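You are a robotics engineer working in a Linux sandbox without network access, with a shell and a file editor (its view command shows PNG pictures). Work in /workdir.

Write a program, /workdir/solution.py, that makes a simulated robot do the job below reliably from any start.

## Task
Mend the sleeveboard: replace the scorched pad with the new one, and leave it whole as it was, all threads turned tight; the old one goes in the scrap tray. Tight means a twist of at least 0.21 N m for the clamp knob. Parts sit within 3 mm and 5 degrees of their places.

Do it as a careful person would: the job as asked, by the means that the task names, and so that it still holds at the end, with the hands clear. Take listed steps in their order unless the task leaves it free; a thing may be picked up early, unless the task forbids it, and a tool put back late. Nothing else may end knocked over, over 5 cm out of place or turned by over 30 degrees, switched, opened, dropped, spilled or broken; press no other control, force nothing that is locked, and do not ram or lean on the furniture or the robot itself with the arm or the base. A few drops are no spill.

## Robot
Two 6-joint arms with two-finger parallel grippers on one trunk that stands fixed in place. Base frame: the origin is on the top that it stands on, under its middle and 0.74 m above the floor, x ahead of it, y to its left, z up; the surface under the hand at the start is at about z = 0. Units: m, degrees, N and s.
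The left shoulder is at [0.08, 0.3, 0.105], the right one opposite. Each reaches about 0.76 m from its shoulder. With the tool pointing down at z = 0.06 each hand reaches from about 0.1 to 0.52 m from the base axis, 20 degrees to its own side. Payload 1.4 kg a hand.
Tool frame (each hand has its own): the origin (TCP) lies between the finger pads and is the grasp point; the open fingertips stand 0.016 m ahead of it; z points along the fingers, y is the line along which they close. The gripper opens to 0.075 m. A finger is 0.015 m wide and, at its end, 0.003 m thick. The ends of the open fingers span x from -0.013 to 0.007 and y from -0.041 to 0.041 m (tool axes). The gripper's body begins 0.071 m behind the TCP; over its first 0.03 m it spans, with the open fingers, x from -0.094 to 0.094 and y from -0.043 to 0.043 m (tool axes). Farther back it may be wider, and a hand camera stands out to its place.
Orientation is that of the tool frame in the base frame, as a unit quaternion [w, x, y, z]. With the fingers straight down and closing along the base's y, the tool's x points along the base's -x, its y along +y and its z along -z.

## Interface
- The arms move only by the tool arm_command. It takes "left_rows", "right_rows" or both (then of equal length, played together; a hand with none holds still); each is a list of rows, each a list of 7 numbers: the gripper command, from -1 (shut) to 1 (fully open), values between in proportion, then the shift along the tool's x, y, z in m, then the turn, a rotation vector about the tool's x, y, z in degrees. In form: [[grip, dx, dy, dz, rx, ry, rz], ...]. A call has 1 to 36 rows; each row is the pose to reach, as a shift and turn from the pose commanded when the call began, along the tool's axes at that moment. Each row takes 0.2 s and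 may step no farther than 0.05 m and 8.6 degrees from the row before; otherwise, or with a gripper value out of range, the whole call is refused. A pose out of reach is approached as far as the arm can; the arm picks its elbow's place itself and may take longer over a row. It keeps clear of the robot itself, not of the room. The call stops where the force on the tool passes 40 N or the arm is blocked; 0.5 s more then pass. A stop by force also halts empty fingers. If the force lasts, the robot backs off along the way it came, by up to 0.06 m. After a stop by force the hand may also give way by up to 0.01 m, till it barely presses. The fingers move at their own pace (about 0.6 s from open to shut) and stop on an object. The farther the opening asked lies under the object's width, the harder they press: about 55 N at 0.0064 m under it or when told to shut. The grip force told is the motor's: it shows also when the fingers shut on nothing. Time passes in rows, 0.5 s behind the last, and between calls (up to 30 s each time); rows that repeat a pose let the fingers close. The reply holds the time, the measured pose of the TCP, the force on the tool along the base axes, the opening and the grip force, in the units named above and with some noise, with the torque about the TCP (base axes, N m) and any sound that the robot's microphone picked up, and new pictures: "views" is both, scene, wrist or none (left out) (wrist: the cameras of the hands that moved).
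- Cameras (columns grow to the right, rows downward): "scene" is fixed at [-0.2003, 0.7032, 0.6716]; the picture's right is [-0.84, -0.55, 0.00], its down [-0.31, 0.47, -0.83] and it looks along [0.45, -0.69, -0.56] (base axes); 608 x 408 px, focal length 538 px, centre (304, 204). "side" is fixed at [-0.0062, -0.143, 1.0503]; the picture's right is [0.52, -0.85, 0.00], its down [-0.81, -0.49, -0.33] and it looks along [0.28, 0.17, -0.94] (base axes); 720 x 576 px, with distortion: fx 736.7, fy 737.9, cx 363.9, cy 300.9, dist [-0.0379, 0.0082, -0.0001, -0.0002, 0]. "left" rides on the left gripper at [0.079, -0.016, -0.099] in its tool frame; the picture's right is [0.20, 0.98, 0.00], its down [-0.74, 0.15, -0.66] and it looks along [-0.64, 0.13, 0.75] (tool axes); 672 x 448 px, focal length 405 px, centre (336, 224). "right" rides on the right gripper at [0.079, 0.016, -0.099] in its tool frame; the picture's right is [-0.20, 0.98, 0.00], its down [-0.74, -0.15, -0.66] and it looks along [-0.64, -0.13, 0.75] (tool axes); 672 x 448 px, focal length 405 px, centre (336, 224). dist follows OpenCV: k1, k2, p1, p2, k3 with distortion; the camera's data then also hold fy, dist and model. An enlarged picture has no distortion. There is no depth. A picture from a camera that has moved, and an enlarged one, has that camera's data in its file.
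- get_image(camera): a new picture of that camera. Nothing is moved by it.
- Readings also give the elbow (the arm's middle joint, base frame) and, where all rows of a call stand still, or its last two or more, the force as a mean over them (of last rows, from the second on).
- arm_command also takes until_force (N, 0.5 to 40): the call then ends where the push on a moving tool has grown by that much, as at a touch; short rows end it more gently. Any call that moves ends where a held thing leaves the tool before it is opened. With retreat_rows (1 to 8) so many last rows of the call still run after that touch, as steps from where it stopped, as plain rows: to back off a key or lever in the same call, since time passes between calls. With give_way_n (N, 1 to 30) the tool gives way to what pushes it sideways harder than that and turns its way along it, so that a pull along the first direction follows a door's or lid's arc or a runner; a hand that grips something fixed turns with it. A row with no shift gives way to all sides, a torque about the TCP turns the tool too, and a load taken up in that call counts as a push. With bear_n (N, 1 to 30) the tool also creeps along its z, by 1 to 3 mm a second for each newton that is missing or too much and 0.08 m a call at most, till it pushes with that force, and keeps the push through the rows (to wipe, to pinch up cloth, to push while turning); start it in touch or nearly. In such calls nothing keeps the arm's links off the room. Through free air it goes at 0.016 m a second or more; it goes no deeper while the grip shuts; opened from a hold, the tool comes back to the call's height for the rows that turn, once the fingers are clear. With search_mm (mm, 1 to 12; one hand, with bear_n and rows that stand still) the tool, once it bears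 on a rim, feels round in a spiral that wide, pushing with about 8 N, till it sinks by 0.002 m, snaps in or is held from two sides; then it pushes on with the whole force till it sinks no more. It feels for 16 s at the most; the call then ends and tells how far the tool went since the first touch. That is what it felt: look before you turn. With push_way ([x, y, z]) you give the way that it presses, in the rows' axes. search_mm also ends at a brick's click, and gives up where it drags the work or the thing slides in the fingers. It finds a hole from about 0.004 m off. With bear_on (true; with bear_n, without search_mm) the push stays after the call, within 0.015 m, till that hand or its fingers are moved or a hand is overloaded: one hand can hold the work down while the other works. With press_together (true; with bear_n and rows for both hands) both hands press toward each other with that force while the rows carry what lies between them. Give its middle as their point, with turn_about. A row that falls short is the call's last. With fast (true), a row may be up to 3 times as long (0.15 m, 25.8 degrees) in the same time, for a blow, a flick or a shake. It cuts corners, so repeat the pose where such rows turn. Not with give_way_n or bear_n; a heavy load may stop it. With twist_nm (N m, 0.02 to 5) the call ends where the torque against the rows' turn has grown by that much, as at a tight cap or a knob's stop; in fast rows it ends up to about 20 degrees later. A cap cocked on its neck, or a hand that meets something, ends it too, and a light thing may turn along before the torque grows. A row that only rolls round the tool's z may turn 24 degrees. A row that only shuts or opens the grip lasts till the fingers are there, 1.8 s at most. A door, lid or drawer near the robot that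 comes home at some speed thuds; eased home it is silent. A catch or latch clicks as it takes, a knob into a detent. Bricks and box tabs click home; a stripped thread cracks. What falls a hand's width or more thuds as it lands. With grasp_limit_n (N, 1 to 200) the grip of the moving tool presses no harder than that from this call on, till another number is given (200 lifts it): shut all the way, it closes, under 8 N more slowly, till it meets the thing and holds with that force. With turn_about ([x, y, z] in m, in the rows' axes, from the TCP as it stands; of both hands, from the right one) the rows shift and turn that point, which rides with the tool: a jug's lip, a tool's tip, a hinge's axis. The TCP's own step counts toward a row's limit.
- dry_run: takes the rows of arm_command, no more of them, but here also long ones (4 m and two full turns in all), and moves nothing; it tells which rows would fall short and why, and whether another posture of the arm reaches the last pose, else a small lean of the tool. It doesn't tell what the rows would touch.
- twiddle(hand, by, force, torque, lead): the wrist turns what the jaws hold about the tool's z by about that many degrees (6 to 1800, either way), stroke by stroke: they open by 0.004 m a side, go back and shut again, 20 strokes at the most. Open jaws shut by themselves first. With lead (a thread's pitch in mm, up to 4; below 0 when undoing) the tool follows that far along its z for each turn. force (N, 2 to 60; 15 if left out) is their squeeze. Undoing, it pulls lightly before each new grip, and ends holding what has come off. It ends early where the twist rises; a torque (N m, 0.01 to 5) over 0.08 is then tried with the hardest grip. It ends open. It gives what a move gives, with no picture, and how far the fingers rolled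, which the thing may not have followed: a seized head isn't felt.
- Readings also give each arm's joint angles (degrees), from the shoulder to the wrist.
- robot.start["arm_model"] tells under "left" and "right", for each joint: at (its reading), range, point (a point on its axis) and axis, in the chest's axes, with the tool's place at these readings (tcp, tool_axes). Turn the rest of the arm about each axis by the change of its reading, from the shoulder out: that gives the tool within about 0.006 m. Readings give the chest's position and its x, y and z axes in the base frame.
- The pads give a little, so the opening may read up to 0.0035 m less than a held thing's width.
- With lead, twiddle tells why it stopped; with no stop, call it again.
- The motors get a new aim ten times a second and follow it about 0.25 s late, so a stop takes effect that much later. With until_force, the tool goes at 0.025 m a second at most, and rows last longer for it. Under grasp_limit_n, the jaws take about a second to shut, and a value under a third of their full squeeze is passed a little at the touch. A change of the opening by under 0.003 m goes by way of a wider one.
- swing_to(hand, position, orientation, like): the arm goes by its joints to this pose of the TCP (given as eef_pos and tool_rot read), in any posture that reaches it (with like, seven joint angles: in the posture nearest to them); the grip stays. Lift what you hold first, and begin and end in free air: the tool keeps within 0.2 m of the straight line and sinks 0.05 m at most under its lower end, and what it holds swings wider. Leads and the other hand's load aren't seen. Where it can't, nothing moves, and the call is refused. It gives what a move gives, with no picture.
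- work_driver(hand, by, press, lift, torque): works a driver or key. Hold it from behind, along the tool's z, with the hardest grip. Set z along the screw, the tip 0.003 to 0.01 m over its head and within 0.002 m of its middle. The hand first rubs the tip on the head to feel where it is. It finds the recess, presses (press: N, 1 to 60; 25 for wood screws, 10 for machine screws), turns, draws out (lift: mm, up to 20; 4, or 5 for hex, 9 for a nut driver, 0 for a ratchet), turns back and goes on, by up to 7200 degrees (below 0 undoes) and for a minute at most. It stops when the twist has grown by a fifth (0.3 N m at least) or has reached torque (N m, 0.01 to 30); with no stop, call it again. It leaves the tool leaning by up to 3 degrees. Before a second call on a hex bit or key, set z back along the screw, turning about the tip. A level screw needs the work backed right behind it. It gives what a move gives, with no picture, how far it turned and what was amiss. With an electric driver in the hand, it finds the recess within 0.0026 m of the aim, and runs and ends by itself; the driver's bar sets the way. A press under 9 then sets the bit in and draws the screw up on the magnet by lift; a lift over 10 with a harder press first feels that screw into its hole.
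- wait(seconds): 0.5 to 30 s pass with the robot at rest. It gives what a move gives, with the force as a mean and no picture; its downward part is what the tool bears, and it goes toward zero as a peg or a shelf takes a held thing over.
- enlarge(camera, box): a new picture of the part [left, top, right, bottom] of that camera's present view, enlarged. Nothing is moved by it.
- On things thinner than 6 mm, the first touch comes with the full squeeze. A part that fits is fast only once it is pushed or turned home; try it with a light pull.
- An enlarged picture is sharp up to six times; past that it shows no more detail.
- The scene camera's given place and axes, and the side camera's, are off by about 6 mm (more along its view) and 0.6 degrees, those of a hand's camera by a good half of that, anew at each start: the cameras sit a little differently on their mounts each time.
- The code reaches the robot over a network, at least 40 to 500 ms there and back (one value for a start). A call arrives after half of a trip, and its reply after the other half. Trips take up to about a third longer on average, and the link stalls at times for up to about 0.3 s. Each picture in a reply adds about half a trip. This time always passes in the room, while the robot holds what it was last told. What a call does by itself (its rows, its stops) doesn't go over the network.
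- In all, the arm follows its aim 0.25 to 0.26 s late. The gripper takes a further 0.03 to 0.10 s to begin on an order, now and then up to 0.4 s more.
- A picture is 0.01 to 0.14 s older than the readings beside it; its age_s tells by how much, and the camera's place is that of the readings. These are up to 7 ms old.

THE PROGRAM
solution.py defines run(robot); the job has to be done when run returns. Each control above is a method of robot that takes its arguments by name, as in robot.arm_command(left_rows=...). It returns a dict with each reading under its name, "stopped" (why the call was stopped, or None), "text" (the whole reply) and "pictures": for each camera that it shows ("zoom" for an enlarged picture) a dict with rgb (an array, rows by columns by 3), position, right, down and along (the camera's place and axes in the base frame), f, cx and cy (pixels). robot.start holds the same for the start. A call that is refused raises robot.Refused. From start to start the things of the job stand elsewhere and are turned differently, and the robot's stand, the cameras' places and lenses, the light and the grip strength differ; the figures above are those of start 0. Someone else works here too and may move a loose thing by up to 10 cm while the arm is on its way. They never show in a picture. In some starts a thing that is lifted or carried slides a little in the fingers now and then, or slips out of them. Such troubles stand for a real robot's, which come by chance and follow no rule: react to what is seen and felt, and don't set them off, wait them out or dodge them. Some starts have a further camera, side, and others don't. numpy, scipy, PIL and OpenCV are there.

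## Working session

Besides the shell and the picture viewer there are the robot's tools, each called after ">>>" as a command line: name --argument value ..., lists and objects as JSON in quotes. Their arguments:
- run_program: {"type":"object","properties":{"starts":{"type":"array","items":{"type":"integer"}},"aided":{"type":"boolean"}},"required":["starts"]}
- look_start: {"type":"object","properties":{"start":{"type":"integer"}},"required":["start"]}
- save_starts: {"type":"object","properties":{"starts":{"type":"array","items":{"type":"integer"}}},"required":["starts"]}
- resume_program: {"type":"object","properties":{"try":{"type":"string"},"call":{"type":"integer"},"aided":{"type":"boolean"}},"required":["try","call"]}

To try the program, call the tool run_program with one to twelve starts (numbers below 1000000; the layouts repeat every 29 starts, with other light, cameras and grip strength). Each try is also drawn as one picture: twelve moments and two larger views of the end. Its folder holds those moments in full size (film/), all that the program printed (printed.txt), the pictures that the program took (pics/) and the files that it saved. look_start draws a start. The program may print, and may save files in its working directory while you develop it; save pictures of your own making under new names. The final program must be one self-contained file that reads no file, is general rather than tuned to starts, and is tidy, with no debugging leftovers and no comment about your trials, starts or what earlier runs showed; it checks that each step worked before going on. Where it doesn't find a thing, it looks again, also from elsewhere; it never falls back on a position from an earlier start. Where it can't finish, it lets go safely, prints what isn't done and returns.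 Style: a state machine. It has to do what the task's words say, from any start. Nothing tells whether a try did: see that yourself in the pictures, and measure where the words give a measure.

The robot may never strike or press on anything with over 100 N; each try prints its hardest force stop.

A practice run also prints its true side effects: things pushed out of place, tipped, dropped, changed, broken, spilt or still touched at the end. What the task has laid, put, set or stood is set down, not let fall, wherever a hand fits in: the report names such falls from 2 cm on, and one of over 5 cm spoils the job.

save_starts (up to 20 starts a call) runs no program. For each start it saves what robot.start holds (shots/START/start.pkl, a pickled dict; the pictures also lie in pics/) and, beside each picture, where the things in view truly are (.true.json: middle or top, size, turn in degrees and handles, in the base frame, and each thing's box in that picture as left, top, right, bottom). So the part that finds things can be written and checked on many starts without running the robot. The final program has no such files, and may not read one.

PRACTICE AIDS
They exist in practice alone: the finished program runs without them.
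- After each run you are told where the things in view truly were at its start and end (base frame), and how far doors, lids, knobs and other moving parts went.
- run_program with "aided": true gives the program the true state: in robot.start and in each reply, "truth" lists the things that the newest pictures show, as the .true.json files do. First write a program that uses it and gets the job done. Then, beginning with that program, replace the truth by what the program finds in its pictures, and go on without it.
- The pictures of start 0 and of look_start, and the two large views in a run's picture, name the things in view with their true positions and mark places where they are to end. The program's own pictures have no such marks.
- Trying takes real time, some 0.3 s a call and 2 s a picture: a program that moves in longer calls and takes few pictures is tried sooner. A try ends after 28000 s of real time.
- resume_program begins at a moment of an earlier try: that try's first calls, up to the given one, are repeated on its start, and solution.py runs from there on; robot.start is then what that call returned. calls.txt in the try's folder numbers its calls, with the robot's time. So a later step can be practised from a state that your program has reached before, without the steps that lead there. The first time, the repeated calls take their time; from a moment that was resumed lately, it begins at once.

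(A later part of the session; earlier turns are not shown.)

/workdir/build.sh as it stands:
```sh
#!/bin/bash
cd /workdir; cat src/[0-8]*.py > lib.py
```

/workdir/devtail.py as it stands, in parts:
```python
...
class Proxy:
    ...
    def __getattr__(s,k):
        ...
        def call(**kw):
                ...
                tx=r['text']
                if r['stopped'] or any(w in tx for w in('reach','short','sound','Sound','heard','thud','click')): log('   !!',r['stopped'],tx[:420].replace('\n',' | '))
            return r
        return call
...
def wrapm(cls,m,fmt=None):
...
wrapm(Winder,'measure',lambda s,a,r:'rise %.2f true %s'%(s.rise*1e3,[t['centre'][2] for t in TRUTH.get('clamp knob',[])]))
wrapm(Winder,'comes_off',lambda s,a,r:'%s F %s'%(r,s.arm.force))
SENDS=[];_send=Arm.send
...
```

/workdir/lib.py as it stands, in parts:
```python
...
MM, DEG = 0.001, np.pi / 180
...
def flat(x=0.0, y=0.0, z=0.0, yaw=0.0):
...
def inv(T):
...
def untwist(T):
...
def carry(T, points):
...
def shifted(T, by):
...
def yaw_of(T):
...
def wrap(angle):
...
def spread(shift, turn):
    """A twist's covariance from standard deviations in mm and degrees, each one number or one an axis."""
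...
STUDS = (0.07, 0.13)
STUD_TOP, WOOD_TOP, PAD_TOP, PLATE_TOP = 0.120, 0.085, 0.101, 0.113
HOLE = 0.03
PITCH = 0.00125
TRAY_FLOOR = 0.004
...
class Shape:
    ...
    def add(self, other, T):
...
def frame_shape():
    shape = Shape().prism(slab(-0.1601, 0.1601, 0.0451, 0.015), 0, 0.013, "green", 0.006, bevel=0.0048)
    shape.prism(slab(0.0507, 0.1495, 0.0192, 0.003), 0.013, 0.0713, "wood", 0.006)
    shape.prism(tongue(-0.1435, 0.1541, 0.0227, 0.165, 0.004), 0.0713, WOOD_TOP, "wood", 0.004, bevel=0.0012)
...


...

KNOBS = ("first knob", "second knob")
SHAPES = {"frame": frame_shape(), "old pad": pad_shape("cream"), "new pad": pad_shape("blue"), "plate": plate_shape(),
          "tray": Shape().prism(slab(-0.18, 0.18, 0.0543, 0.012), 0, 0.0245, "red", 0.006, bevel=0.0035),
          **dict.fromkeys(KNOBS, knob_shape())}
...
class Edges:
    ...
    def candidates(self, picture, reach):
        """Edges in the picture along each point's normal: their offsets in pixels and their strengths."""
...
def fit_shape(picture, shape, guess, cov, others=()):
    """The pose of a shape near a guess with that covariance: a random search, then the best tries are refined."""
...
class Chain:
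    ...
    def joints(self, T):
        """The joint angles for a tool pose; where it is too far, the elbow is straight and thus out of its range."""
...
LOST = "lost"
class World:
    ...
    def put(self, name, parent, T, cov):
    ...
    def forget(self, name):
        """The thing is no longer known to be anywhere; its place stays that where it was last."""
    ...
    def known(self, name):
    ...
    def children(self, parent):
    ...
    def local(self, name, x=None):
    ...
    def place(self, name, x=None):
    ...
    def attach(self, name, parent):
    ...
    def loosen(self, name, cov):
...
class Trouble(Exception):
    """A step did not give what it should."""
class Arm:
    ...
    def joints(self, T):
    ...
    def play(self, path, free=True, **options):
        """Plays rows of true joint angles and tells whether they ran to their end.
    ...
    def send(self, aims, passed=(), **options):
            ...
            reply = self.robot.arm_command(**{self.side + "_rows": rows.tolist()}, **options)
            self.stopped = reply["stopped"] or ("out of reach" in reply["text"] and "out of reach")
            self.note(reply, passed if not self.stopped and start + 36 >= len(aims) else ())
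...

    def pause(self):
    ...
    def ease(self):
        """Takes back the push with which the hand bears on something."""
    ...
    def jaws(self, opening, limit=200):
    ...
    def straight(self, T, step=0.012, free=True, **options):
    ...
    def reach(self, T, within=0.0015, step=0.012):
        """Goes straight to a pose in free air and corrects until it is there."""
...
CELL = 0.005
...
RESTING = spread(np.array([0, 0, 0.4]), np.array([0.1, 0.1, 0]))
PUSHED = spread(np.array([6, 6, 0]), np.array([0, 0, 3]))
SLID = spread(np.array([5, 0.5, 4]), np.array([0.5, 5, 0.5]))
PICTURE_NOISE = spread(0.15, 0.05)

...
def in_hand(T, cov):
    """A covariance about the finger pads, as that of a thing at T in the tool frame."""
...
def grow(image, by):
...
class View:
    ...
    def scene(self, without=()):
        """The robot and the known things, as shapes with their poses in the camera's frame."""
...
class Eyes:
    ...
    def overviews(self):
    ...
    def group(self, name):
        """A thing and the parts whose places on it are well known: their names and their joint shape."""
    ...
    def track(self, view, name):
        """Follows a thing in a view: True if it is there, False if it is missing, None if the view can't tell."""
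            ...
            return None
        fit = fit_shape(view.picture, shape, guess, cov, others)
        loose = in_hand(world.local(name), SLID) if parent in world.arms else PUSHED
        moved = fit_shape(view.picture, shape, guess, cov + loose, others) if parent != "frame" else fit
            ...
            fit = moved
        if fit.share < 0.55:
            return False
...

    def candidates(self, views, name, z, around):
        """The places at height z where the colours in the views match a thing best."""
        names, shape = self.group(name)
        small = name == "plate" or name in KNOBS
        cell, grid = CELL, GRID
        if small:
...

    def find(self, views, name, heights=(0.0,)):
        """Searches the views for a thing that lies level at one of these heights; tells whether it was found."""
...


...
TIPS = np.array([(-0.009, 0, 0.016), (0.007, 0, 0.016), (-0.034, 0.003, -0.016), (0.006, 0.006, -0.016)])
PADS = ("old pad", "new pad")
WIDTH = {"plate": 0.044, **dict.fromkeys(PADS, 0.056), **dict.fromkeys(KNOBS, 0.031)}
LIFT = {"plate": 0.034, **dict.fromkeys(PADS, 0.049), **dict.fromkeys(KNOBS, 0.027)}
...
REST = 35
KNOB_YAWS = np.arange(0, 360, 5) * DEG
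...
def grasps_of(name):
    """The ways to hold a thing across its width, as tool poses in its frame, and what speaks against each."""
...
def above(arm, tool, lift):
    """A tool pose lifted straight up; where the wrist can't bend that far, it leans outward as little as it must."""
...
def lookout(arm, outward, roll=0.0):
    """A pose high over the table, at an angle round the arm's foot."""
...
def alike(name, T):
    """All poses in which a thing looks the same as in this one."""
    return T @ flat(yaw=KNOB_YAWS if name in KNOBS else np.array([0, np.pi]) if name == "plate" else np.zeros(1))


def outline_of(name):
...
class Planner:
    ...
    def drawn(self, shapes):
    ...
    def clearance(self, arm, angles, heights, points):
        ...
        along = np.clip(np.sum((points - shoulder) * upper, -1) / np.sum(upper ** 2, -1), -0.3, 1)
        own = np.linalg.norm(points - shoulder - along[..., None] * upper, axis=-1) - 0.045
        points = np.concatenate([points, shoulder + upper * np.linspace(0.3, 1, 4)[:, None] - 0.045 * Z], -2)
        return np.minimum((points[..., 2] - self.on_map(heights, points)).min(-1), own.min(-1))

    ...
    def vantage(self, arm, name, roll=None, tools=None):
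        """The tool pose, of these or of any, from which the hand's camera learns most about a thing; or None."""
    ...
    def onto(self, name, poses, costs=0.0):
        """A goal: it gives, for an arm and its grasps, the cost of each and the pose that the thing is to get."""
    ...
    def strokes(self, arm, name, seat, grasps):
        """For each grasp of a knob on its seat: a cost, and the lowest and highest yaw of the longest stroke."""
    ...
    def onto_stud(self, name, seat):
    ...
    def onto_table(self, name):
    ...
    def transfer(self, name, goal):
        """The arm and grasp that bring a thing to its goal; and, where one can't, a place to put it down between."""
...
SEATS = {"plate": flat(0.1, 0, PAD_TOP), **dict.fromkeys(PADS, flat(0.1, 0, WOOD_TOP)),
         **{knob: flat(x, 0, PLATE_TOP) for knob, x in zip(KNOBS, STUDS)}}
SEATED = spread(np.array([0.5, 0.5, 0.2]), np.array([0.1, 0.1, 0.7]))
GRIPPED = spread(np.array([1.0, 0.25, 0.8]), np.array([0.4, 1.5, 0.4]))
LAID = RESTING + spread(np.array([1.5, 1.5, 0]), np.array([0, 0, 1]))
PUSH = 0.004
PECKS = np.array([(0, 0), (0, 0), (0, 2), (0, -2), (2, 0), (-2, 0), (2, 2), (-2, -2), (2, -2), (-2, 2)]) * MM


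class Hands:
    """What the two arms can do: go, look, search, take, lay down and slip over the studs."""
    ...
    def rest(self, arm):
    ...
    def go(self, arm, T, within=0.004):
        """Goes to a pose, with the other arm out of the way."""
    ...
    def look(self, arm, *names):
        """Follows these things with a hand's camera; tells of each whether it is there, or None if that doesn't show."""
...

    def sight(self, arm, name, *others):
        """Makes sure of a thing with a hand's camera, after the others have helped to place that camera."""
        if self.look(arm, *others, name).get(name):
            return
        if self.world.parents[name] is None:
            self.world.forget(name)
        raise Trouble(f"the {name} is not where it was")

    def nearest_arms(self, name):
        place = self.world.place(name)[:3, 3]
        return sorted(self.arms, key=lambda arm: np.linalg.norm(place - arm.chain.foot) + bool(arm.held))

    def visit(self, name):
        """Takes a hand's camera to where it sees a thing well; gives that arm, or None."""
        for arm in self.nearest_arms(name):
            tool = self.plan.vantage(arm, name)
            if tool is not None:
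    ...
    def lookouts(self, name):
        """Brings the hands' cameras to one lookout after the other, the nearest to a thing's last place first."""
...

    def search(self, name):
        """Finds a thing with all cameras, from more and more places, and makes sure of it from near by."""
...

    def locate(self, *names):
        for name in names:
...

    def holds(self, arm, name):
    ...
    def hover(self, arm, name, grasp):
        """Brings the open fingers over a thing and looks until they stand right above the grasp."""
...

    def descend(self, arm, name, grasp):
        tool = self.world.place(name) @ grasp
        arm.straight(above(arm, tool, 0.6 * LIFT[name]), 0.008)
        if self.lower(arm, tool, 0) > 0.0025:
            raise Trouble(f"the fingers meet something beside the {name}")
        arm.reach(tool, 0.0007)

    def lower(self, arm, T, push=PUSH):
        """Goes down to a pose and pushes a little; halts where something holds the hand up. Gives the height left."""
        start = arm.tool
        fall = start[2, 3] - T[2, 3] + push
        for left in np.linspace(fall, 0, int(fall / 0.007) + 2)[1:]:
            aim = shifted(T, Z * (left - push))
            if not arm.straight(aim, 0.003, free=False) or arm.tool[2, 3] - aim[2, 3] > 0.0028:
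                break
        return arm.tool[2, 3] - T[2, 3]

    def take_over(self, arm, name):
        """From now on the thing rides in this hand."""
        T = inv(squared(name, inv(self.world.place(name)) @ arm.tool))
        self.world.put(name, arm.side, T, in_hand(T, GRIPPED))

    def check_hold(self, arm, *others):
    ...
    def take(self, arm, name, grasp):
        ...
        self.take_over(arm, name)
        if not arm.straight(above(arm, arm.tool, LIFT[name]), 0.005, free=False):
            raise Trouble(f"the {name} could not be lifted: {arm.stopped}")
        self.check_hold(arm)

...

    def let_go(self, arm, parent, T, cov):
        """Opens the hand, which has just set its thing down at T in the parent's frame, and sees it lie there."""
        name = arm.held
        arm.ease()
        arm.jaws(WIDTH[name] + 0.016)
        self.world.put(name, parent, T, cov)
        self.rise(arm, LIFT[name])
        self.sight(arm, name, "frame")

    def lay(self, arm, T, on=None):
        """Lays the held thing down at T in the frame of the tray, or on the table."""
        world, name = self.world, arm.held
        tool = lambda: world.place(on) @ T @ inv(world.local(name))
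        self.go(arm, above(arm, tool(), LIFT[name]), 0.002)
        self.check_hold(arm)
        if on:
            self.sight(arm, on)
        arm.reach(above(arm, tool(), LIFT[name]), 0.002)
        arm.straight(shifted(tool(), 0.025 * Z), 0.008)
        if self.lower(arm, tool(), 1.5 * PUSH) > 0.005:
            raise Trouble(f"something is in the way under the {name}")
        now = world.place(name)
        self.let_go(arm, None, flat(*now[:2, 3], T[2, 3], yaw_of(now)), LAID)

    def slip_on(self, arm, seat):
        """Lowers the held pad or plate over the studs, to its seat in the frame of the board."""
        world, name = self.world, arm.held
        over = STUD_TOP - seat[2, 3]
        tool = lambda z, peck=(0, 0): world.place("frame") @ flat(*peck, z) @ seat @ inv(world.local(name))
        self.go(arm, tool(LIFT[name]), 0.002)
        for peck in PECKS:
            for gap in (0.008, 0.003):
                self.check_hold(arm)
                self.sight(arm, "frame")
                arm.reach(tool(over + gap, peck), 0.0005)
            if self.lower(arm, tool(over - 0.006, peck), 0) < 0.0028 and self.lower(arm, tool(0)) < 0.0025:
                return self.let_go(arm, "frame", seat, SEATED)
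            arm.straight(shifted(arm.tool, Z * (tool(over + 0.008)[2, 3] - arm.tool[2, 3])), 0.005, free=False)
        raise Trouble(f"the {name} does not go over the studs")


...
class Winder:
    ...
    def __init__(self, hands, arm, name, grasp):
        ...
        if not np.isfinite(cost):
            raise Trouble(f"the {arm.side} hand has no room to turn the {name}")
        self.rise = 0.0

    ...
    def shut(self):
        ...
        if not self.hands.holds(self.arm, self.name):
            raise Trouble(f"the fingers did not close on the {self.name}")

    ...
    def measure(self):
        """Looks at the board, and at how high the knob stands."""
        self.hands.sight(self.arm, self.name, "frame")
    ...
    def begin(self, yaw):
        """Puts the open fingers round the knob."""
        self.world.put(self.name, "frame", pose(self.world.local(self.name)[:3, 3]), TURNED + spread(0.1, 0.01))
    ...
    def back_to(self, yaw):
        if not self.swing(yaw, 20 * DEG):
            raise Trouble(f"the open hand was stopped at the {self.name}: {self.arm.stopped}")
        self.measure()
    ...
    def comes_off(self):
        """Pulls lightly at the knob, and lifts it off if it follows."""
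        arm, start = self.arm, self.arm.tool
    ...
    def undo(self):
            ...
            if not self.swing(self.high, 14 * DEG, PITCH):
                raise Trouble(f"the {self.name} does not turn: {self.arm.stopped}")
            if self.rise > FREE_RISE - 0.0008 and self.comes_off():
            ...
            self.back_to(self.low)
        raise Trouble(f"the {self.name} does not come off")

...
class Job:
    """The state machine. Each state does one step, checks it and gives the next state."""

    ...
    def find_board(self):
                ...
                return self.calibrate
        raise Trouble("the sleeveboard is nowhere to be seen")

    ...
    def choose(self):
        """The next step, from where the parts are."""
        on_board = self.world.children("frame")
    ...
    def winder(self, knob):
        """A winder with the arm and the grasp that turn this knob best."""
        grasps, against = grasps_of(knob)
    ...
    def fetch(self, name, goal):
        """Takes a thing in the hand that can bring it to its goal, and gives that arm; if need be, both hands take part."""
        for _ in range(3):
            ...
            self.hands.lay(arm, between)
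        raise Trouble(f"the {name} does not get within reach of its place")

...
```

```bash
cd /workdir; cat > ed.py <<'EOF'
def sub(f,a,b):
    f='/workdir/src/'+{p[:2]:p for p in __import__('os').listdir('/workdir/src')}[str(f)]
    s=open(f).read();assert s.count(a)==1,(f,a,s.count(a));open(f,'w').write(s.replace(a,b))
def between(f,a,z,b):
    "replace from the start of a up to (not including) z"
    f='/workdir/src/'+{p[:2]:p for p in __import__('os').listdir('/workdir/src')}[str(f)]
    s=open(f).read();assert s.count(a)==1,(f,a,s.count(a));i=s.index(a);j=s.index(z,i+1) if z else len(s);open(f,'w').write(s[:i]+b+s[j:])
EOF
python3 - <<'EOF'
from ed import *
sub(70,'axis=-1) - 0.045\n','axis=-1) - 0.036\n')
sub(70,'''    return T @ flat(yaw=KNOB_YAWS if name in KNOBS else np.array([0, np.pi]) if name == "plate" else np.zeros(1))''',
'''    return T @ flat(yaw=KNOB_YAWS if name in KNOBS else np.zeros(1))''')
sub(70,'''"""All poses in which a thing looks the same as in this one."""''','''"""All poses that are as good as this one."""''')
sub(70,'PADS = ("old pad", "new pad")\n','')
sub(10,'KNOBS = ("first knob", "second knob")\n','KNOBS, PADS = ("first knob", "second knob"), ("old pad", "new pad")\nSMALL = ("plate", *KNOBS)\n')
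sub(60,'''        small = name == "plate" or name in KNOBS
''','''        small = name in SMALL
''')
sub(60,'PICTURE_NOISE =','LENGTHWISE = np.array([-1, 1, -2, 2, -3, 3, -4, 4, -5, 5]) * 0.018\nPICTURE_NOISE =')
between(60,'''        fit = fit_shape(view.picture, shape, guess, cov, others)
        loose =''','''        if fit.share < 0.55:''','''        best = fit = fit_shape(view.picture, shape, guess, cov, others)
        loose = in_hand(world.local(name), SLID) if parent in world.arms else PUSHED
        for shift in (0, *LENGTHWISE) if parent != "frame" else ():
            if shift and (best.share > 0.86 or parent or name in SMALL):
                break
            moved = fit_shape(view.picture, shape, guess @ flat(shift), cov + loose, others)
            enough = moved.share * moved.n > fit.share * fit.n + 3 if shift else moved.n > 0.7 * fit.n
            if enough and moved.share > max(0.6, best.share, fit.share + max(0.04, 5 / (moved.n + 1))):
                best, way = moved, shift
        if best is not fit:
            world.loosen(name, loose + spread(X * way / MM, 0))
            fit = best
''')
between(60,'''    def find(self, views, name, heights''',None,'''    def proof(self, views, name):
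        """How much the views speak for a thing near the place that it is given."""
        world, (names, shape), proof = self.world, self.group(name), 0
        for view in views:
            guess, H = world.between(view.camera, name)
            fit = fit_shape(view.picture, shape, guess, H @ world.P @ H.T + PICTURE_NOISE, view.scene(names))
            proof += max(0, fit.share - 0.55) * fit.n / len(SHAPES[name].edges)
        return proof

    def find(self, views, name, heights=(0.0,), hints=()):
        """Searches the views for a thing at these heights, and tries hints (pose, covariance); tells if it was found."""
        world, best = self.world, (0.04, None)
        world.forget(name)
        last = world.place(name)
        guesses = [(T, ROUGH) for z in heights for T in self.candidates(views, name, z, last[:3, 3])]
        for T, cov in [*hints, *guesses]:
            if name in ("plate", "tray") and abs(wrap(yaw_of(T) - yaw_of(last))) > np.pi / 2:
                T = T @ flat(yaw=np.pi)
            world.put(name, None, T, cov)
            best = max(best, (self.proof(views, name), (T, cov)), key=lambda pair: pair[0])
        if best[1]:
            world.put(name, None, *best[1])
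            if any([self.track(view, name) for view in views]):
                return True
        world.put(name, LOST, last, ROUGH)
        return False
''')
sub(60,'PUSHED = ','ROUGH = spread(np.array([7, 7, 0.4]), np.array([0.1, 0.1, 4]))\nPUSHED = ')

# ---- hands
sub(80,'PUSH = 0.004\n','PUSH = 0.004\nIN_TRAY = flat(z=TRAY_FLOOR, yaw=np.array([0, np.pi])) @ flat(0.0975)\n')
between(80,'    def sight(self','    def nearest_arms','''    def sight(self, arm, name, *others):
        """Makes sure of a thing with a hand's camera, after the others have helped to place that camera."""
        there = self.look(arm, *others, name).get(name)
        if there is False and name != arm.held:
            self.lose(name)
        if not there:
            raise Trouble(f"the {name} is not where it was")

    def lose(self, name):
        """Forgets where a thing is, and no longer takes the table round its last place to be bare."""
        self.world.forget(name)
        last = self.plan.drawn([(SHAPES[name], self.world.place(name))]) > 0
        doubtful = grow(last.astype(np.uint8), 0.1 / CELL) > 0
        self.eyes.seen[doubtful] = self.eyes.bare[doubtful] = 0

''')
between(80,'    def search(self','    def locate(','''    def find(self, views, name):
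        """Looks for a thing in these views: on the table, and a part also on its seat, on the board and in the tray."""
        world, heights, hints = self.world, [0.0], []
        if world.known(name):
            hints.append((world.place(name), ROUGH + RESTING))
        if name in SEATS:
            hints.append((world.place("frame") @ SEATS[name], SEATED + spread(Z * 4 * (name in KNOBS), 0)))
        if name in SMALL:
            tops = {"frame": WOOD_TOP, "plate": PLATE_TOP, **dict.fromkeys(PADS, PAD_TOP)}
            heights += [BASE_TOP, *{tops[part] for part in ("frame", *world.children("frame")) if part in tops and part != name}]
        return self.eyes.find(views, name, heights, hints)

    def search(self, name):
        """Finds a thing with all cameras, from more and more places, and makes sure of it from near by."""
        world, eyes = self.world, self.eyes
        for arm in itertools.chain([None], self.lookouts(name)):
            views = eyes.overviews() + ([eyes.view(arm.side)] if arm else [])
            if self.find(views, name):
                arm = self.visit(name)
                if arm and self.find([eyes.view(arm.side), *eyes.overviews()], name):
                    arm = self.visit(name)
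                    if arm and self.look(arm, name)[name]:
                        return self.note_support(name)
                world.forget(name)
        raise Trouble(f"the {name} is nowhere to be seen")

    def seated(self, name):
        """Whether a part sits over its studs; a knob may stand at any height on its thread."""
        miss = untwist(inv(self.world.place("frame") @ SEATS[name]) @ self.world.place(name))
        if name in KNOBS:
            return np.hypot(*miss[:2]) < 0.003 and -0.002 < miss[2] < 0.009
        return np.linalg.norm(miss[:3]) < 0.003 and np.linalg.norm(miss[3:]) < 5 * DEG

    def in_tray(self, name):
        if not self.world.known("tray"):
            return False
        points = carry(inv(self.world.place("tray")) @ self.world.place(name), outline_of(name))
        return bool((np.abs(points) < (0.180, 0.054, TRAY_FLOOR + 0.006)).all())

    def note_support(self, name):
        """A part that is seen on its seat, or the old pad in the tray, rides on that from now on."""
        if name in SEATS and self.seated(name):
            self.world.attach(name, "frame")
        elif name == "old pad" and self.in_tray(name):
            self.world.attach(name, "tray")

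''')
sub(10,'STUD_TOP, WOOD_TOP, PAD_TOP, PLATE_TOP = 0.120, 0.085, 0.101, 0.113','BASE_TOP, WOOD_TOP, PAD_TOP, PLATE_TOP, STUD_TOP = 0.013, 0.085, 0.101, 0.113, 0.120')
sub(10,'0, 0.013, "green"','0, BASE_TOP, "green"')
sub(10,'0.013, 0.0713, "wood"','BASE_TOP, 0.0713, "wood"')
between(80,'    def descend(self','    def take_over','''    def descend(self, arm, name, grasp):
        tool = self.world.place(name) @ grasp
        arm.straight(above(arm, tool, 0.6 * LIFT[name]), 0.006)
        if self.lower(arm, tool) > 0.0025:
            raise Trouble(f"the fingers meet something beside the {name}")
        arm.reach(tool, 0.001)

    def lower(self, arm, T):
        """Goes down to a pose, or till something holds the hand up; gives the height that is left."""
        aim = left = arm.tool[2, 3] - T[2, 3]
        while left > 0.001 and left - aim < 3 * PUSH:
            step, before = min(PUSH, left), left
            aim -= step
            done = arm.straight(shifted(T, aim * Z), 0.002, free=False)
            left = arm.tool[2, 3] - T[2, 3]
            if not done or left - aim > 0.8 * PUSH and before - left < 0.3 * step:
                break
        return left

''')
between(80,'    def let_go(self',None,'''    def let_go(self, arm, parent, T, cov):
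        """Opens the hand, which has just set its thing down at T in the parent's frame, and sees it lie there."""
        name = arm.held
        arm.ease()
        arm.jaws(WIDTH[name] + 0.016)
        self.world.put(name, parent, T, cov)
        self.rise(arm, LIFT[name])
        self.sight(arm, name, "frame")

    def set_down(self, arm, tool):
        """Lowers the held thing till it bears on something; gives how far above this tool pose that is."""
        return self.lower(arm, shifted(tool, -1.5 * PUSH * Z)) - 1.5 * PUSH

    def lay(self, arm, T, on=None):
        """Lays the held thing down at T in the frame of the tray, or on the table."""
        world, name = self.world, arm.held
        tool = lambda: world.place(on) @ T @ inv(world.local(name))
        self.go(arm, above(arm, tool(), LIFT[name]), 0.002)
        self.check_hold(arm)
        if on:
            self.sight(arm, on)
        arm.reach(above(arm, tool(), LIFT[name]), 0.002)
        arm.straight(shifted(tool(), 0.022 * Z), 0.005)
        if self.set_down(arm, tool()) > 0.005:
            raise Trouble(f"something is in the way under the {name}")
        now = world.place(name)
        self.let_go(arm, None, flat(*now[:2, 3], T[2, 3], yaw_of(now)), LAID)
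        self.note_support(name)

    def slip_on(self, arm):
        """Lowers the held pad or plate over the studs. It aims from beside them, where the part does not hide the board."""
        world, name = self.world, arm.held
        over = STUD_TOP - SEATS[name][2, 3]
        tool = lambda x, y, z: world.place("frame") @ flat(x, y, z) @ SEATS[name] @ inv(world.local(name))
        for peck in PECKS:
            beside = self.plan.vantage(arm, "frame", tools=tool(0, np.linspace(-0.06, 0.06, 13), over + 0.016))
            self.go(arm, tool(0, 0, over + 0.016) if beside is None else beside, 0.002)
            self.check_hold(arm)
            self.sight(arm, "frame")
            arm.reach(tool(*peck, over + 0.012), 0.001, step=0.006)
            self.check_hold(arm, "frame")
            arm.reach(tool(*peck, over + 0.004), 0.0005, step=0.002)
            if self.lower(arm, tool(*peck, over - 0.006)) < 0.003 and self.set_down(arm, tool(0, 0, 0)) < 0.003:
                return self.let_go(arm, "frame", SEATS[name], SEATED)
            self.withdraw(arm, tool(0, 0, over + 0.012)[2, 3] - arm.tool[2, 3])
        raise Trouble(f"the {name} does not go over the studs")

    def withdraw(self, arm, lift):
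        if not arm.straight(above(arm, arm.tool, lift), 0.004, free=False) and arm.stopped != "out of reach":
            raise Trouble(f"the {arm.side} hand could not be lifted: {arm.stopped}")
''')
sub(80,'''        if not arm.straight(above(arm, arm.tool, LIFT[name]), 0.005, free=False):
            raise Trouble(f"the {name} could not be lifted: {arm.stopped}")
''','''        self.withdraw(arm, LIFT[name])
''')
EOF
cat > src/85_knobs.py <<'EOF'


# ---------------------------------------------------------------- turning a knob

FREE_RISE = STUD_TOP - PLATE_TOP
NEAR_SEAT = 0.0006
TURN_GRIP = 30
TWIST = 0.3
TURNED = spread(np.array([0.1, 0.1, 0.5]), np.array([0.05, 0.05, 0.01]))


class Winder:
    """Turns a knob on its stud, stroke by stroke between two yaws. Rise is the knob's height over its seat."""

    def __init__(self, hands, arm, name, grasp):
        self.hands, self.world, self.arm, self.name, self.grasp = hands, hands.world, arm, name, grasp
        cost, self.low, self.high = hands.plan.strokes(arm, name, self.world.place("frame") @ SEATS[name], grasp[None])[:, 0]
        if not np.isfinite(cost):
            raise Trouble(f"the {arm.side} hand has no room to turn the {name}")
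        self.rise = 0.0

    def tool(self, yaw, rise):
        return self.world.place("frame") @ SEATS[self.name] @ flat(z=rise, yaw=yaw) @ self.grasp

    def yaw(self):
        yaw, middle = yaw_of(inv(self.world.place("frame")) @ self.arm.tool @ inv(self.grasp)), (self.low + self.high) / 2
        return middle + wrap(yaw - middle)

    def swing(self, to, step, pitch=0.0, push=0.0, **options):
        """Carries the hand round the stud; tells whether it went unhindered. Where the arm can't follow, strokes shrink."""
        arm, start = self.arm, self.yaw()
        yaws = np.linspace(start, to, int(abs(to - start) / step) + 2)[1:]
        rise = lambda yaw: np.clip(self.rise + (yaw - start) / (2 * np.pi) * pitch, 0, FREE_RISE)
        done = arm.play(arm.joints(self.tool(yaws, rise(yaws) - push)), not pitch, fast=bool(step > 8 * DEG), **options)
        self.rise = rise(self.yaw())
        if not done and arm.stopped == "out of reach":
            self.low, self.high = (self.low, self.yaw() - 5 * DEG) if to > start else (self.yaw() + 5 * DEG, self.high)
            if self.high - self.low < 30 * DEG:
                raise Trouble(f"the {arm.side} hand has no room to turn the {self.name}")
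            return True
        return done

    def turn(self, to, step, push=0.0):
        if not self.swing(to, step, PITCH, push):
            raise Trouble(f"the {self.name} does not turn: {self.arm.stopped}")

    def shut(self):
        self.arm.jaws(0, TURN_GRIP)
        if not self.hands.holds(self.arm, self.name):
            raise Trouble(f"the fingers did not close on the {self.name}")

    def on_stud(self):
        self.world.put(self.name, "frame", SEATS[self.name] @ flat(z=self.rise), TURNED)

    def open(self):
        self.arm.ease()
        self.arm.jaws(WIDTH[self.name] + 0.016)
        self.on_stud()

    def measure(self):
        """Looks at the board, and at how high the knob stands."""
        self.hands.sight(self.arm, self.name, "frame")
        self.rise = max(0.0, self.world.local(self.name)[2, 3] - PLATE_TOP)

    def begin(self, yaw):
        """Puts the open fingers round the knob."""
        self.rise = self.world.local(self.name)[2, 3] - PLATE_TOP
        self.on_stud()
        self.hands.hover(self.arm, self.name, flat(yaw=yaw) @ self.grasp)
        self.hands.descend(self.arm, self.name, flat(yaw=yaw) @ self.grasp)
        self.measure()

    def regrip(self, yaw):
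        """Opens the fingers and takes them back for the next stroke."""
        self.open()
        if not self.swing(yaw, 20 * DEG):
            raise Trouble(f"the open hand was stopped at the {self.name}: {self.arm.stopped}")
        self.measure()
        self.arm.reach(self.tool(self.yaw(), self.rise), 0.0008)

    def comes_off(self):
        """Pulls lightly at the knob, and lifts it off if it follows."""
        arm, start = self.arm, self.arm.tool
        for lift in (0.0045, 0.009):
            arm.straight(above(arm, start, lift), 0.003, free=False)
            if arm.tool[2, 3] - start[2, 3] < lift - 0.0025:
                arm.straight(start, 0.003, free=False)
                return False
        self.world.put(self.name, arm.side, inv(self.grasp), in_hand(inv(self.grasp), GRIPPED))
        arm.jaws(0)
        return True

    def undo(self):
        """Turns the knob off its stud and lifts it."""
        self.begin(self.low)
        for _ in range(int(4000 * DEG / (self.high - self.low))):
            self.shut()
            self.turn(self.high, 14 * DEG)
            if self.rise > FREE_RISE - 0.0008 and self.comes_off():
                self.hands.rise(self.arm, 0.018)
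                return self.hands.check_hold(self.arm, "frame")
            self.regrip(self.low)
        raise Trouble(f"the {self.name} does not come off")

    def start_thread(self):
        """Sets the held knob on its stud and turns it till a light pull shows that the thread has taken."""
        hands, arm = self.hands, self.arm
        for peck in PECKS[:6] / 2:
            tool = lambda rise: shifted(self.tool(self.high, rise), (*peck, 0))
            hands.go(arm, above(arm, tool(0), LIFT[self.name]), 0.002)
            for gap in (0.009, 0.003):
                hands.check_hold(arm)
                hands.sight(arm, "frame")
                self.grasp = inv(self.world.local(self.name))
                arm.reach(tool(FREE_RISE + gap), 0.0005, step=0.003)
            if hands.lower(arm, tool(FREE_RISE - PUSH)) > PUSH + 0.003:
                raise Trouble(f"something is in the way under the {self.name}")
            self.rise = FREE_RISE - 0.0006
            self.on_stud()
            arm.jaws(0, TURN_GRIP)
            self.turn(self.low, 7 * DEG, push=0.002)
            if not self.comes_off():
                self.open()
                hands.rise(arm, 0.02)
                return self.measure()
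        raise Trouble(f"the thread of the {self.name} does not take")

    def tighten(self):
        """Runs the knob down, and turns the last bit slowly till the twist has grown enough."""
        self.begin(self.high)
        for _ in range(int(4000 * DEG / (self.high - self.low))):
            self.shut()
            free = (self.rise - NEAR_SEAT) / PITCH * 2 * np.pi
            if free > 20 * DEG:
                self.turn(max(self.low, self.yaw() - free), 14 * DEG)
            elif not self.swing(self.low, 2 * DEG, PITCH, twist_nm=TWIST):
                self.open()
                self.hands.rise(self.arm, LIFT[self.name])
                return self.measure()
            self.regrip(self.high)
        raise Trouble(f"the {self.name} does not get tight")
EOF
cat > src/88_job.py <<'EOF'


# ---------------------------------------------------------------- the job

MISHAPS = 16


class Job:
    """The state machine. Each state does one step, checks it and gives the next state."""

    def __init__(self, robot):
        self.robot, self.hands = robot, Hands(robot)
        self.world, self.plan = self.hands.world, self.hands.plan
        self.mishaps, self.tight = 0, set()
        self.surveys = [self.find_board, self.calibrate]
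        for name, (x, y) in {"frame": (0.2, 0), "tray": (0.4, 0), "new pad": (0.3, 0.3)}.items():
            self.world.put(name, LOST, flat(x, y), spread(1, 1))
        for name in ("old pad", *SMALL):
            self.world.put(name, "frame", SEATS[name], spread(0.25, 0.15))

    def run(self):
        state = self.rise
        while state:
            state = self.step(state)

    def step(self, state):
        try:
            return state()
        except (Trouble, self.robot.Refused) as trouble:
            print(f"Trouble: {trouble}.")
            self.mishaps += 1
            return self.recover if self.mishaps < MISHAPS else self.give_up

    def rise(self):
        for arm in self.hands.arms:
            self.hands.rise(arm, 0.05)
            arm.reach(lookout(arm, 0), 0.01, step=0.025)
            self.hands.rest(arm)
        return self.choose

    def choose(self):
        """The next step, from where the parts are."""
        world = self.world
        if self.surveys:
            return self.surveys[0]
        for name in ("frame", "tray", *PADS, *SMALL):
            if not world.known(name):
                return partial(self.search, name)
        on_board = world.children("frame")
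        self.tight &= set(on_board)
        stack = ["new pad", "plate"] if "old pad" not in on_board else []
        fitted = list(itertools.takewhile(on_board.__contains__, stack))
        if len(fitted) < 2:
            for knob in KNOBS:
                if knob in on_board:
                    return partial(self.undo_knob, knob)
            if "plate" in on_board:
                return self.remove_plate
        if world.parents["old pad"] != "tray":
            return self.scrap_pad
        for part in stack[len(fitted):]:
            return partial(self.fit_part, part)
        for knob in KNOBS:
            if knob not in on_board:
                return partial(self.fit_knob, knob)
        for knob in KNOBS:
            if knob not in self.tight:
                return partial(self.tighten_knob, knob)
        return self.inspect

    def find_board(self):
        eyes = self.hands.eyes
        for arm in self.hands.lookouts("frame"):
            if eyes.find([*eyes.overviews(), eyes.view(arm.side)], "frame"):
                self.surveys = [self.calibrate]
                return self.choose
        raise Trouble("the sleeveboard is nowhere to be seen")

    def calibrate(self):
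        """Each hand looks at the board from several postures, which shows its joints' errors, and at the table."""
        hands = self.hands
        if not self.world.known("frame"):
            return self.find_board
        for arm in hands.nearest_arms("frame"):
            out = self.world.place("frame")[:2, 3] - arm.chain.foot[:2]
            hands.go(arm, lookout(arm, arm.outward * np.arctan2(out[1], out[0]) / DEG), 0.01)
            hands.sight(arm, "frame")
            for roll in (0, -70, 70):
                tool = self.plan.vantage(arm, "frame", roll * DEG)
                if tool is not None:
                    hands.go(arm, tool, 0.008)
                    hands.sight(arm, "frame")
            for outward, roll in ((-35, 0), (0, 0), (10, -95 * arm.outward), (REST, 0)):
                hands.go(arm, lookout(arm, outward, roll), 0.01)
                hands.look(arm, "frame")
        self.surveys = []
        return self.choose

    def search(self, name):
        self.hands.search(name)
        return self.choose

    def winder(self, knob):
        """A winder with the arm and the grasp that turn this knob best."""
        grasps, against = grasps_of(knob)
        seat = self.world.place("frame") @ SEATS[knob]
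        costs = np.array([self.plan.strokes(arm, knob, seat, grasps)[0] + against for arm in self.hands.arms])
        a, k = np.unravel_index(costs.argmin(), costs.shape)
        return Winder(self.hands, self.hands.arms[a], knob, grasps[k])

    def put_aside(self, arm):
        self.hands.lay(arm, self.hands.destination(arm, self.plan.onto_table(arm.held)))

    def fetch(self, name, goal):
        """Takes a thing in the hand that can bring it to its goal, and gives that arm; if need be, both hands take part."""
        for _ in range(3):
            arm, grasp, between = self.plan.transfer(name, goal)
            self.hands.take(arm, name, grasp)
            if between is None:
                self.hands.destination(arm, goal)
                return arm
            self.hands.lay(arm, between)
        raise Trouble(f"the {name} does not get within reach of its place")

    def undo_knob(self, knob):
        winder = self.winder(knob)
        winder.undo()
        self.put_aside(winder.arm)
        return self.choose

    def remove_plate(self):
        self.put_aside(self.fetch("plate", self.plan.onto_table("plate")))
        return self.choose

    def scrap_pad(self):
        tray = self.world.place("tray")
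        goal = self.plan.onto("old pad", tray @ IN_TRAY)
        arm = self.fetch("old pad", goal)
        self.hands.lay(arm, inv(tray) @ self.hands.destination(arm, goal), "tray")
        if self.world.parents["old pad"] != "tray":
            raise Trouble("the old pad does not lie in the tray")
        return self.choose

    def fit_part(self, name):
        self.hands.slip_on(self.fetch(name, self.plan.onto(name, (self.world.place("frame") @ SEATS[name])[None])))
        return self.choose

    def fit_knob(self, knob):
        arm = self.fetch(knob, self.plan.onto_stud(knob, self.world.place("frame") @ SEATS[knob]))
        Winder(self.hands, arm, knob, inv(self.world.local(knob))).start_thread()
        return self.choose

    def tighten_knob(self, knob):
        winder = self.winder(knob)
        winder.tighten()
        if winder.rise > NEAR_SEAT:
            raise Trouble(f"the {knob} binds above its seat")
        self.tight.add(knob)
        return self.choose

    def inspect(self):
        """A last look at the board and the tray."""
        for name in ("tray", "frame"):
            arm = self.hands.visit(name)
            for part in (name, *self.world.children(name)) if arm else ():
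                if self.hands.look(arm, part)[part] is False or part in SEATS and name == "frame" and not self.hands.seated(part):
                    self.hands.lose(part)
                    raise Trouble(f"the {part} is not in its place")
        return self.retire

    def retire(self):
        for arm in self.hands.arms:
            self.hands.rest(arm)
        print("The sleeveboard is mended.")
        return None

    def free_hands(self):
        """Gets both hands clear of the work and empty; what they still hold is laid on the table."""
        hands = self.hands
        for arm in hands.arms:
            arm.pause()
            arm.ease()
            if arm.held and not hands.holds(arm, arm.held):
                hands.lose(arm.held)
            if not arm.held and arm.grip < -0.99:
                arm.jaws(arm.opening + 0.016)
            hands.withdraw(arm, np.clip(0.165 - arm.tool[2, 3], 0.001, 0.05))
        for arm in hands.arms:
            if arm.held:
                self.put_aside(arm)

    def recover(self):
        self.free_hands()
        return self.choose

    def give_up(self):
        for step in (self.free_hands, *(partial(self.hands.rest, arm) for arm in self.hands.arms)):
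            try:
                step()
            except (Trouble, self.robot.Refused) as trouble:
                print(f"Trouble: {trouble}.")
        places = {"old pad": "tray", **dict.fromkeys(("new pad", *SMALL), "frame")}
        undone = [f"the {name} is not in its place" for name, place in places.items() if self.world.parents[name] != place]
        undone += [f"the {knob} is not tightened" for knob in KNOBS if knob not in self.tight]
        print("Not done: " + "; ".join(undone or ["the last check"]) + ".")
        return None


def run(robot):
    Job(robot).run()
EOF
./build.sh; python3 - <<'EOF'
s=open('/workdir/devtail.py').read()
s=s.replace("tx[:420].replace('\\n',' | ')","tx[tx.rfind('_elbow'):][32:400].replace('\\n',' | ')")
s=s.replace("wrapm(Winder,'comes_off'","wrapm(Hands,'note_support',lambda s,a,r:str(s.world.parents[a[0]]))\nwrapm(Winder,'comes_off'")
s=s.replace("for w in('reach','short','sound','Sound','heard','thud','click')","for w in('reach','short','sound','Sound','heard','thud','click','crack','left the','leaves')")
open('/workdir/devtail.py','w').write(s)
EOF
OMP_NUM_THREADS=1 python3 t25.py 22 27 17; OMP_NUM_THREADS=1 python3 t12.py 0 2 4 8; python3 -m pyflakes lib.py 2>&1 | head; grep -n "text" -A0 runs/015_start8/calls.txt | head -2
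```

```text
22 | (164 -123) l r435 c 6.7 l20 s135 r r206 c 2.8 l 0 s250 | (134 -175) l r480                r r146 c 4.1 l 0 s190
27 | (180 -142) l r458 c 8.1 l20 s110 r r198 c 2.8 l 0 s250 | (168 -201) l r512                r r147 c 4.0 l 0 s195
17 | (174 -115) l r431 c 6.6 l20 s135 r r217 c 2.8 l 0 s250 | (152 -171) l r480 c11.3 l20 s 75 r r158 c 3.3 l 0 s220
python3.13: No module named pyflakesTraceback (most recent call last):
  File "/workdir/t12.py", line 15, in <module>
    ok=E.find(V,n);o+='| %s %s %.1fs '%(n,ok,time.time()-t)
  File "/workdir/lib.py", line 1004, in find
    world.forget(name)
    ~~~~~~~~~~~~^^^^^^
  File "/workdir/lib.py", line 531, in forget
    self.put(name, LOST, self.place(name), spread(1, 1))
                         ~~~~~~~~~~^^^^^^
  File "/workdir/lib.py", line 568, in place
    return self.place(self.parents[name], x) @ self.local(name, x)
                      ~~~~~~~~~~~~^^^^^^
KeyError: 'tray'
```

>>> run_program --starts '[0,8,22,13]' --aided true

```text
start 0: the program ran to its end; ended at 1607 s after 797 calls; force stops 0; side effects: none; picture: runs/016_start0/film.png
truly, at the start (base frame, m): sleeveboard frame middle [0.202, 0.006, 0.06], turned -69.0 degrees; new pad middle [0.355, 0.261, 0.008], turned -92.0 degrees; clamp plate middle [0.238, -0.087, 0.107], turned -69.0 degrees; clamp knob middle [0.227, -0.059, 0.122], turned -69.0 degrees; clamp knob middle [0.249, -0.115, 0.122], turned -69.0 degrees; scorched pad middle [0.203, 0.004, 0.093], turned -69.0 degrees; scrap tray top [0.384, -0.108, 0.004], turned -91.0 degrees; insulating board middle [0.364, -0.434, 0.014], turned -90.0 degrees; heating element middle [0.442, -0.443, 0.045], turned -90.0 degrees; plate rest middle [0.323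, -0.461, 0.006], turned -90.0 degrees; mica sheet middle [0.286, -0.443, 0.014], turned -90.0 degrees; scrap tray middle [0.384, -0.108, 0.013], turned -91.0 degrees; pressure plate middle [0.208, -0.434, 0.021], turned -90.0 degrees; sleeveboard leaflet middle [0.569, 0.086, 0.133], turned -89.0 degrees; ceramic sleeve middle [0.406, -0.61, 0.03], turned -90.0 degrees; brass thumb nut middle [0.35, -0.61, 0.017], turned -90.0 degrees
truly, at the end (base frame, m): sleeveboard frame middle [0.202, 0.006, 0.06], turned -69.0 degrees; new pad middle [0.204, 0.006, 0.093], turned -69.0 degrees; clamp plate middle [0.239, -0.086, 0.107], turned -69.0 degrees; clamp knob middle [0.227, -0.059, 0.122], turned -11.0 degrees; clamp knob middle [0.249, -0.115, 0.122], turned 28.0 degrees; scorched pad middle [0.384, -0.107, 0.012], turned -91.0 degrees; scrap tray top [0.384, -0.108, 0.004], turned -91.0 degrees; pressure plate middle [0.208, -0.434, 0.021], turned -90.0 degrees; mica sheet middle [0.286, -0.443, 0.014], turned -90.0 degrees; plate rest middle [0.323, -0.461, 0.006], turned -90.0 degrees; insulating board middle [0.364, -0.434, 0.014], turned -90.0 degrees; heating element middle [0.442, -0.443, 0.045], turned -90.0 degrees; brass thumb nut middle [0.35, -0.61, 0.017], turned -90.0 degrees; ceramic sleeve middle [0.406, -0.61, 0.03], turned -90.0 degrees; ceramic sleeve middle [0.406, -0.655, 0.03], turned -90.0 degrees; soleplate middle [0.233, -0.705, 0.04], turned -90.0 degrees

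start 8: the program ran to its end; ended at 911 s after 491 calls; force stops 0; side effects: sleeve pad is still touched; picture: runs/016_start8/film.png
truly, at the start (base frame, m): sleeveboard frame middle [0.234, 0.188, 0.06], turned -101.0 degrees; new pad middle [0.121, 0.507, 0.008], turned -147.0 degrees; clamp plate middle [0.215, 0.09, 0.107], turned -101.0 degrees; clamp knob middle [0.22, 0.119, 0.122], turned -101.0 degrees; clamp knob middle [0.209, 0.06, 0.122], turned -101.0 degrees; scorched pad middle [0.233, 0.186, 0.093], turned -101.0 degrees; scrap tray top [0.383, 0.22, 0.004], turned -90.0 degrees; ceramic sleeve middle [0.406, -0.31, 0.03], turned -90.0 degrees; ceramic sleeve middle [0.406, -0.355, 0.03], turned -90.0 degrees; brass thumb nut middle [0.35, -0.31, 0.017], turned -90.0 degrees; scrap tray middle [0.383, 0.22, 0.013], turned -90.0 degrees; parts board middle [0.378, -0.41, 0.012], turned -90.0 degrees; heating element middle [0.442, -0.143, 0.045], turned -90.0 degrees; insulating board middle [0.364, -0.134, 0.014], turned -90.0 degrees; plate rest middle [0.323, -0.161, 0.006], turned -90.0 degrees; mica sheet middle [0.286, -0.143, 0.014], turned -90.0 degrees
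truly, at the end (base frame, m): sleeveboard frame middle [0.233, 0.188, 0.06], turned -101.0 degrees; new pad middle [0.256, 0.43, 0.178], turned -145.0 degrees; clamp plate middle [0.109, -0.078, 0.006], turned -123.0 degrees; clamp knob middle [0.069, 0.142, 0.009], turned -50.0 degrees; clamp knob middle [0.286, 0.5, 0.009], turned -157.0 degrees; scorched pad middle [0.382, 0.217, 0.012], turned 90.0 degrees; scrap tray top [0.383, 0.22, 0.004], turned -90.0 degrees; soleplate middle [0.233, -0.405, 0.04], turned -90.0 degrees; parts board middle [0.378, -0.41, 0.012], turned -90.0 degrees; brass thumb nut middle [0.35, -0.31, 0.017], turned -90.0 degrees; ceramic sleeve middle [0.406, -0.355, 0.03], turned -90.0 degrees; ceramic sleeve middle [0.406, -0.31, 0.03], turned -90.0 degrees; scrap tray middle [0.383, 0.22, 0.013], turned -90.0 degrees; steel cover middle [0.223, -0.686, 0.019], turned -90.0 degrees; iron body middle [0.328, -0.686, 0.006], turned -90.0 degrees; sleeveboard leaflet middle [0.577, 0.436, 0.133], turned -94.0 degrees

start 22: the program ran to its end; ended at 1819 s after 810 calls; force stops 0; side effects: none; picture: runs/016_start22/film.png
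truly, at the start (base frame, m): sleeveboard frame middle [0.199, -0.062, 0.06], turned -120.0 degrees; new pad middle [0.367, 0.238, 0.008], turned -175.0 degrees; clamp plate middle [0.148, -0.149, 0.107], turned -120.0 degrees; clamp knob middle [0.163, -0.123, 0.122], turned -120.0 degrees; clamp knob middle [0.133, -0.175, 0.122], turned -120.0 degrees; scorched pad middle [0.197, -0.064, 0.093], turned -120.0 degrees; scrap tray top [0.437, -0.086, 0.004], turned -78.0 degrees; insulating board middle [0.414, -0.384, 0.014], turned -90.0 degrees; mica sheet middle [0.336, -0.393, 0.014], turned -90.0 degrees; plate rest middle [0.373, -0.411, 0.006], turned -90.0 degrees; heating element middle [0.492, -0.393, 0.045], turned -90.0 degrees; pressure plate middle [0.258, -0.384, 0.021], turned -90.0 degrees; scrap tray middle [0.437, -0.086, 0.013], turned -78.0 degrees; sleeveboard leaflet middle [0.651, 0.208, 0.133], turned -91.0 degrees; brass thumb nut middle [0.4, -0.56, 0.017], turned -90.0 degrees; ceramic sleeve middle [0.456, -0.56, 0.03], turned -90.0 degrees
truly, at the end (base frame, m): sleeveboard frame middle [0.198, -0.063, 0.06], turned -120.0 degrees; new pad middle [0.198, -0.064, 0.093], turned -120.0 degrees; clamp plate middle [0.148, -0.15, 0.107], turned -121.0 degrees; clamp knob middle [0.163, -0.123, 0.122], turned 16.0 degrees; clamp knob middle [0.133, -0.175, 0.122], turned 71.0 degrees; scorched pad middle [0.437, -0.086, 0.012], turned -78.0 degrees; scrap tray top [0.437, -0.086, 0.004], turned -78.0 degrees; pressure plate middle [0.258, -0.384, 0.021], turned -90.0 degrees; mica sheet middle [0.336, -0.393, 0.014], turned -90.0 degrees; plate rest middle [0.373, -0.411, 0.006], turned -90.0 degrees; insulating board middle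 [0.414, -0.384, 0.014], turned -90.0 degrees; brass thumb nut middle [0.4, -0.56, 0.017], turned -90.0 degrees; ceramic sleeve middle [0.456, -0.56, 0.03], turned -90.0 degrees; heating element middle [0.492, -0.393, 0.045], turned -90.0 degrees; soleplate middle [0.283, -0.655, 0.04], turned -90.0 degrees; ceramic sleeve middle [0.456, -0.605, 0.03], turned -90.0 degrees

start 13: the program ran to its end; ended at 1688 s after 875 calls; force stops 0; side effects: none; picture: runs/016_start13/film.png
truly, at the start (base frame, m): sleeveboard frame middle [0.221, 0.105, 0.06], turned -65.0 degrees; new pad middle [0.338, 0.475, 0.008], turned 18.0 degrees; clamp plate middle [0.263, 0.014, 0.107], turned -65.0 degrees; clamp knob middle [0.25, 0.041, 0.122], turned -65.0 degrees; clamp knob middle [0.275, -0.013, 0.122], turned -65.0 degrees; scorched pad middle [0.222, 0.102, 0.093], turned -65.0 degrees; scrap tray top [0.43, -0.052, 0.004], turned -93.0 degrees; insulating board middle [0.414, -0.384, 0.014], turned -90.0 degrees; mica sheet middle [0.336, -0.393, 0.014], turned -90.0 degrees; plate rest middle [0.373, -0.411, 0.006], turned -90.0 degrees; heating element middle [0.492, -0.393, 0.045], turned -90.0 degrees; pressure plate middle [0.258, -0.384, 0.021], turned -90.0 degrees; scrap tray middle [0.43, -0.052, 0.013], turned -93.0 degrees; sleeveboard leaflet middle [0.619, 0.117, 0.133], turned -87.0 degrees; brass thumb nut middle [0.4, -0.56, 0.017], turned -90.0 degrees; ceramic sleeve middle [0.456, -0.56, 0.03], turned -90.0 degrees
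truly, at the end (base frame, m): sleeveboard frame middle [0.221, 0.105, 0.06], turned -65.0 degrees; new pad middle [0.222, 0.102, 0.093], turned -65.0 degrees; clamp plate middle [0.262, 0.014, 0.107], turned -65.0 degrees; clamp knob middle [0.25, 0.041, 0.122], turned -132.0 degrees; clamp knob middle [0.275, -0.013, 0.122], turned -177.0 degrees; scorched pad middle [0.431, -0.052, 0.012], turned -93.0 degrees; scrap tray top [0.43, -0.052, 0.004], turned -93.0 degrees; pressure plate middle [0.258, -0.384, 0.021], turned -90.0 degrees; mica sheet middle [0.336, -0.393, 0.014], turned -90.0 degrees; plate rest middle [0.373, -0.411, 0.006], turned -90.0 degrees; insulating board middle [0.414, -0.384, 0.014], turned -90.0 degrees; brass thumb nut middle [0.4, -0.56, 0.017], turned -90.0 degrees; heating element middle [0.492, -0.393, 0.045], turned -90.0 degrees; ceramic sleeve middle [0.456, -0.56, 0.03], turned -90.0 degrees; soleplate middle [0.283, -0.655, 0.04], turned -90.0 degrees; ceramic sleeve middle [0.456, -0.605, 0.03], turned -90.0 degrees
```

```bash
cd /workdir
for r in runs/016*; do echo == $r; grep -E 'Trouble|Not done|mended|END|!!|Error' $r/printed.txt | cut -c1-170 | uniq -c | head -14; done
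```

```text
== runs/016_start0
      1 [663 1334s]    !! stopped in row 28 (right hand): the torque grew by the amount asked; the commanded pose is now the measured one  | right joints allow a turn about the t
      1 Trouble: the second knob is not where it was.
      1 [774 1562s]    !! stopped in row 13 (right hand): the torque grew by the amount asked; the commanded pose is now the measured one ] | right joints allow a turn about the 
      1 The sleeveboard is mended.
      1 [797 1606s] END wall 1558 [array([ 1.3, -0.3,  0.2, -3.8, -0.4, -2.6]), array([-1.5,  1.2, -0.4,  1.6,  1.7,  0.1])]
== runs/016_start13
      1 [298 638s]    !! stopped in row 9 (right hand): the held thing left the tool; the commanded pose is now the measured one ] | right joints allow a turn about the tool's z 
      1 Trouble: the second knob does not turn: stopped in row 9 (right hand): the held thing left the tool; the commanded pose is now the measured one.
      1 [746 1424s]    !! stopped in row 10 (left hand): the torque grew by the amount asked; the commanded pose is now the measured one ] | left joints allow a turn about the to
      1 [848 1635s]    !! stopped in row 17 (right hand): the torque grew by the amount asked; the commanded pose is now the measured one ] | right joints allow a turn about the 
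      1 The sleeveboard is mended.
      1 [875 1688s] END wall 1535 [array([ 0.1,  0.2,  0.5, -2.1,  0.6,  2.2]), array([-0.6,  0.7,  0.2, -0.9, -1.3,  0.7])]
== runs/016_start22
      1 [697 1507s]    !! stopped in row 7 (right hand): the torque grew by the amount asked; the commanded pose is now the measured one ] | right joints allow a turn about the t
      1 [787 1777s]    !! stopped in row 14 (right hand): the torque grew by the amount asked; the commanded pose is now the measured one ] | right joints allow a turn about the 
      1 The sleeveboard is mended.
      1 [810 1819s] END wall 1705 [array([-0.3, -0. , -0.1,  2.9, -0.3, -1.7]), array([ 0.1,  0.1,  0.3,  1.4, -0.3, -0.4])]
== runs/016_start8
      1 Trouble: the frame is not where it was.
     16 Trouble: the new pad does not lie right in the fingers.
      1 Not done: the new pad is not in its place; the plate is not in its place; the first knob is not in its place; the second knob is not in its place; the first knob is not t
      1 [491 911s] END wall 922 [array([-0.4,  1. , -0.5,  0.9,  1.3, -1.7]), array([ 1. , -0.4,  0. , -1.4,  1.3,  3.3])]
```

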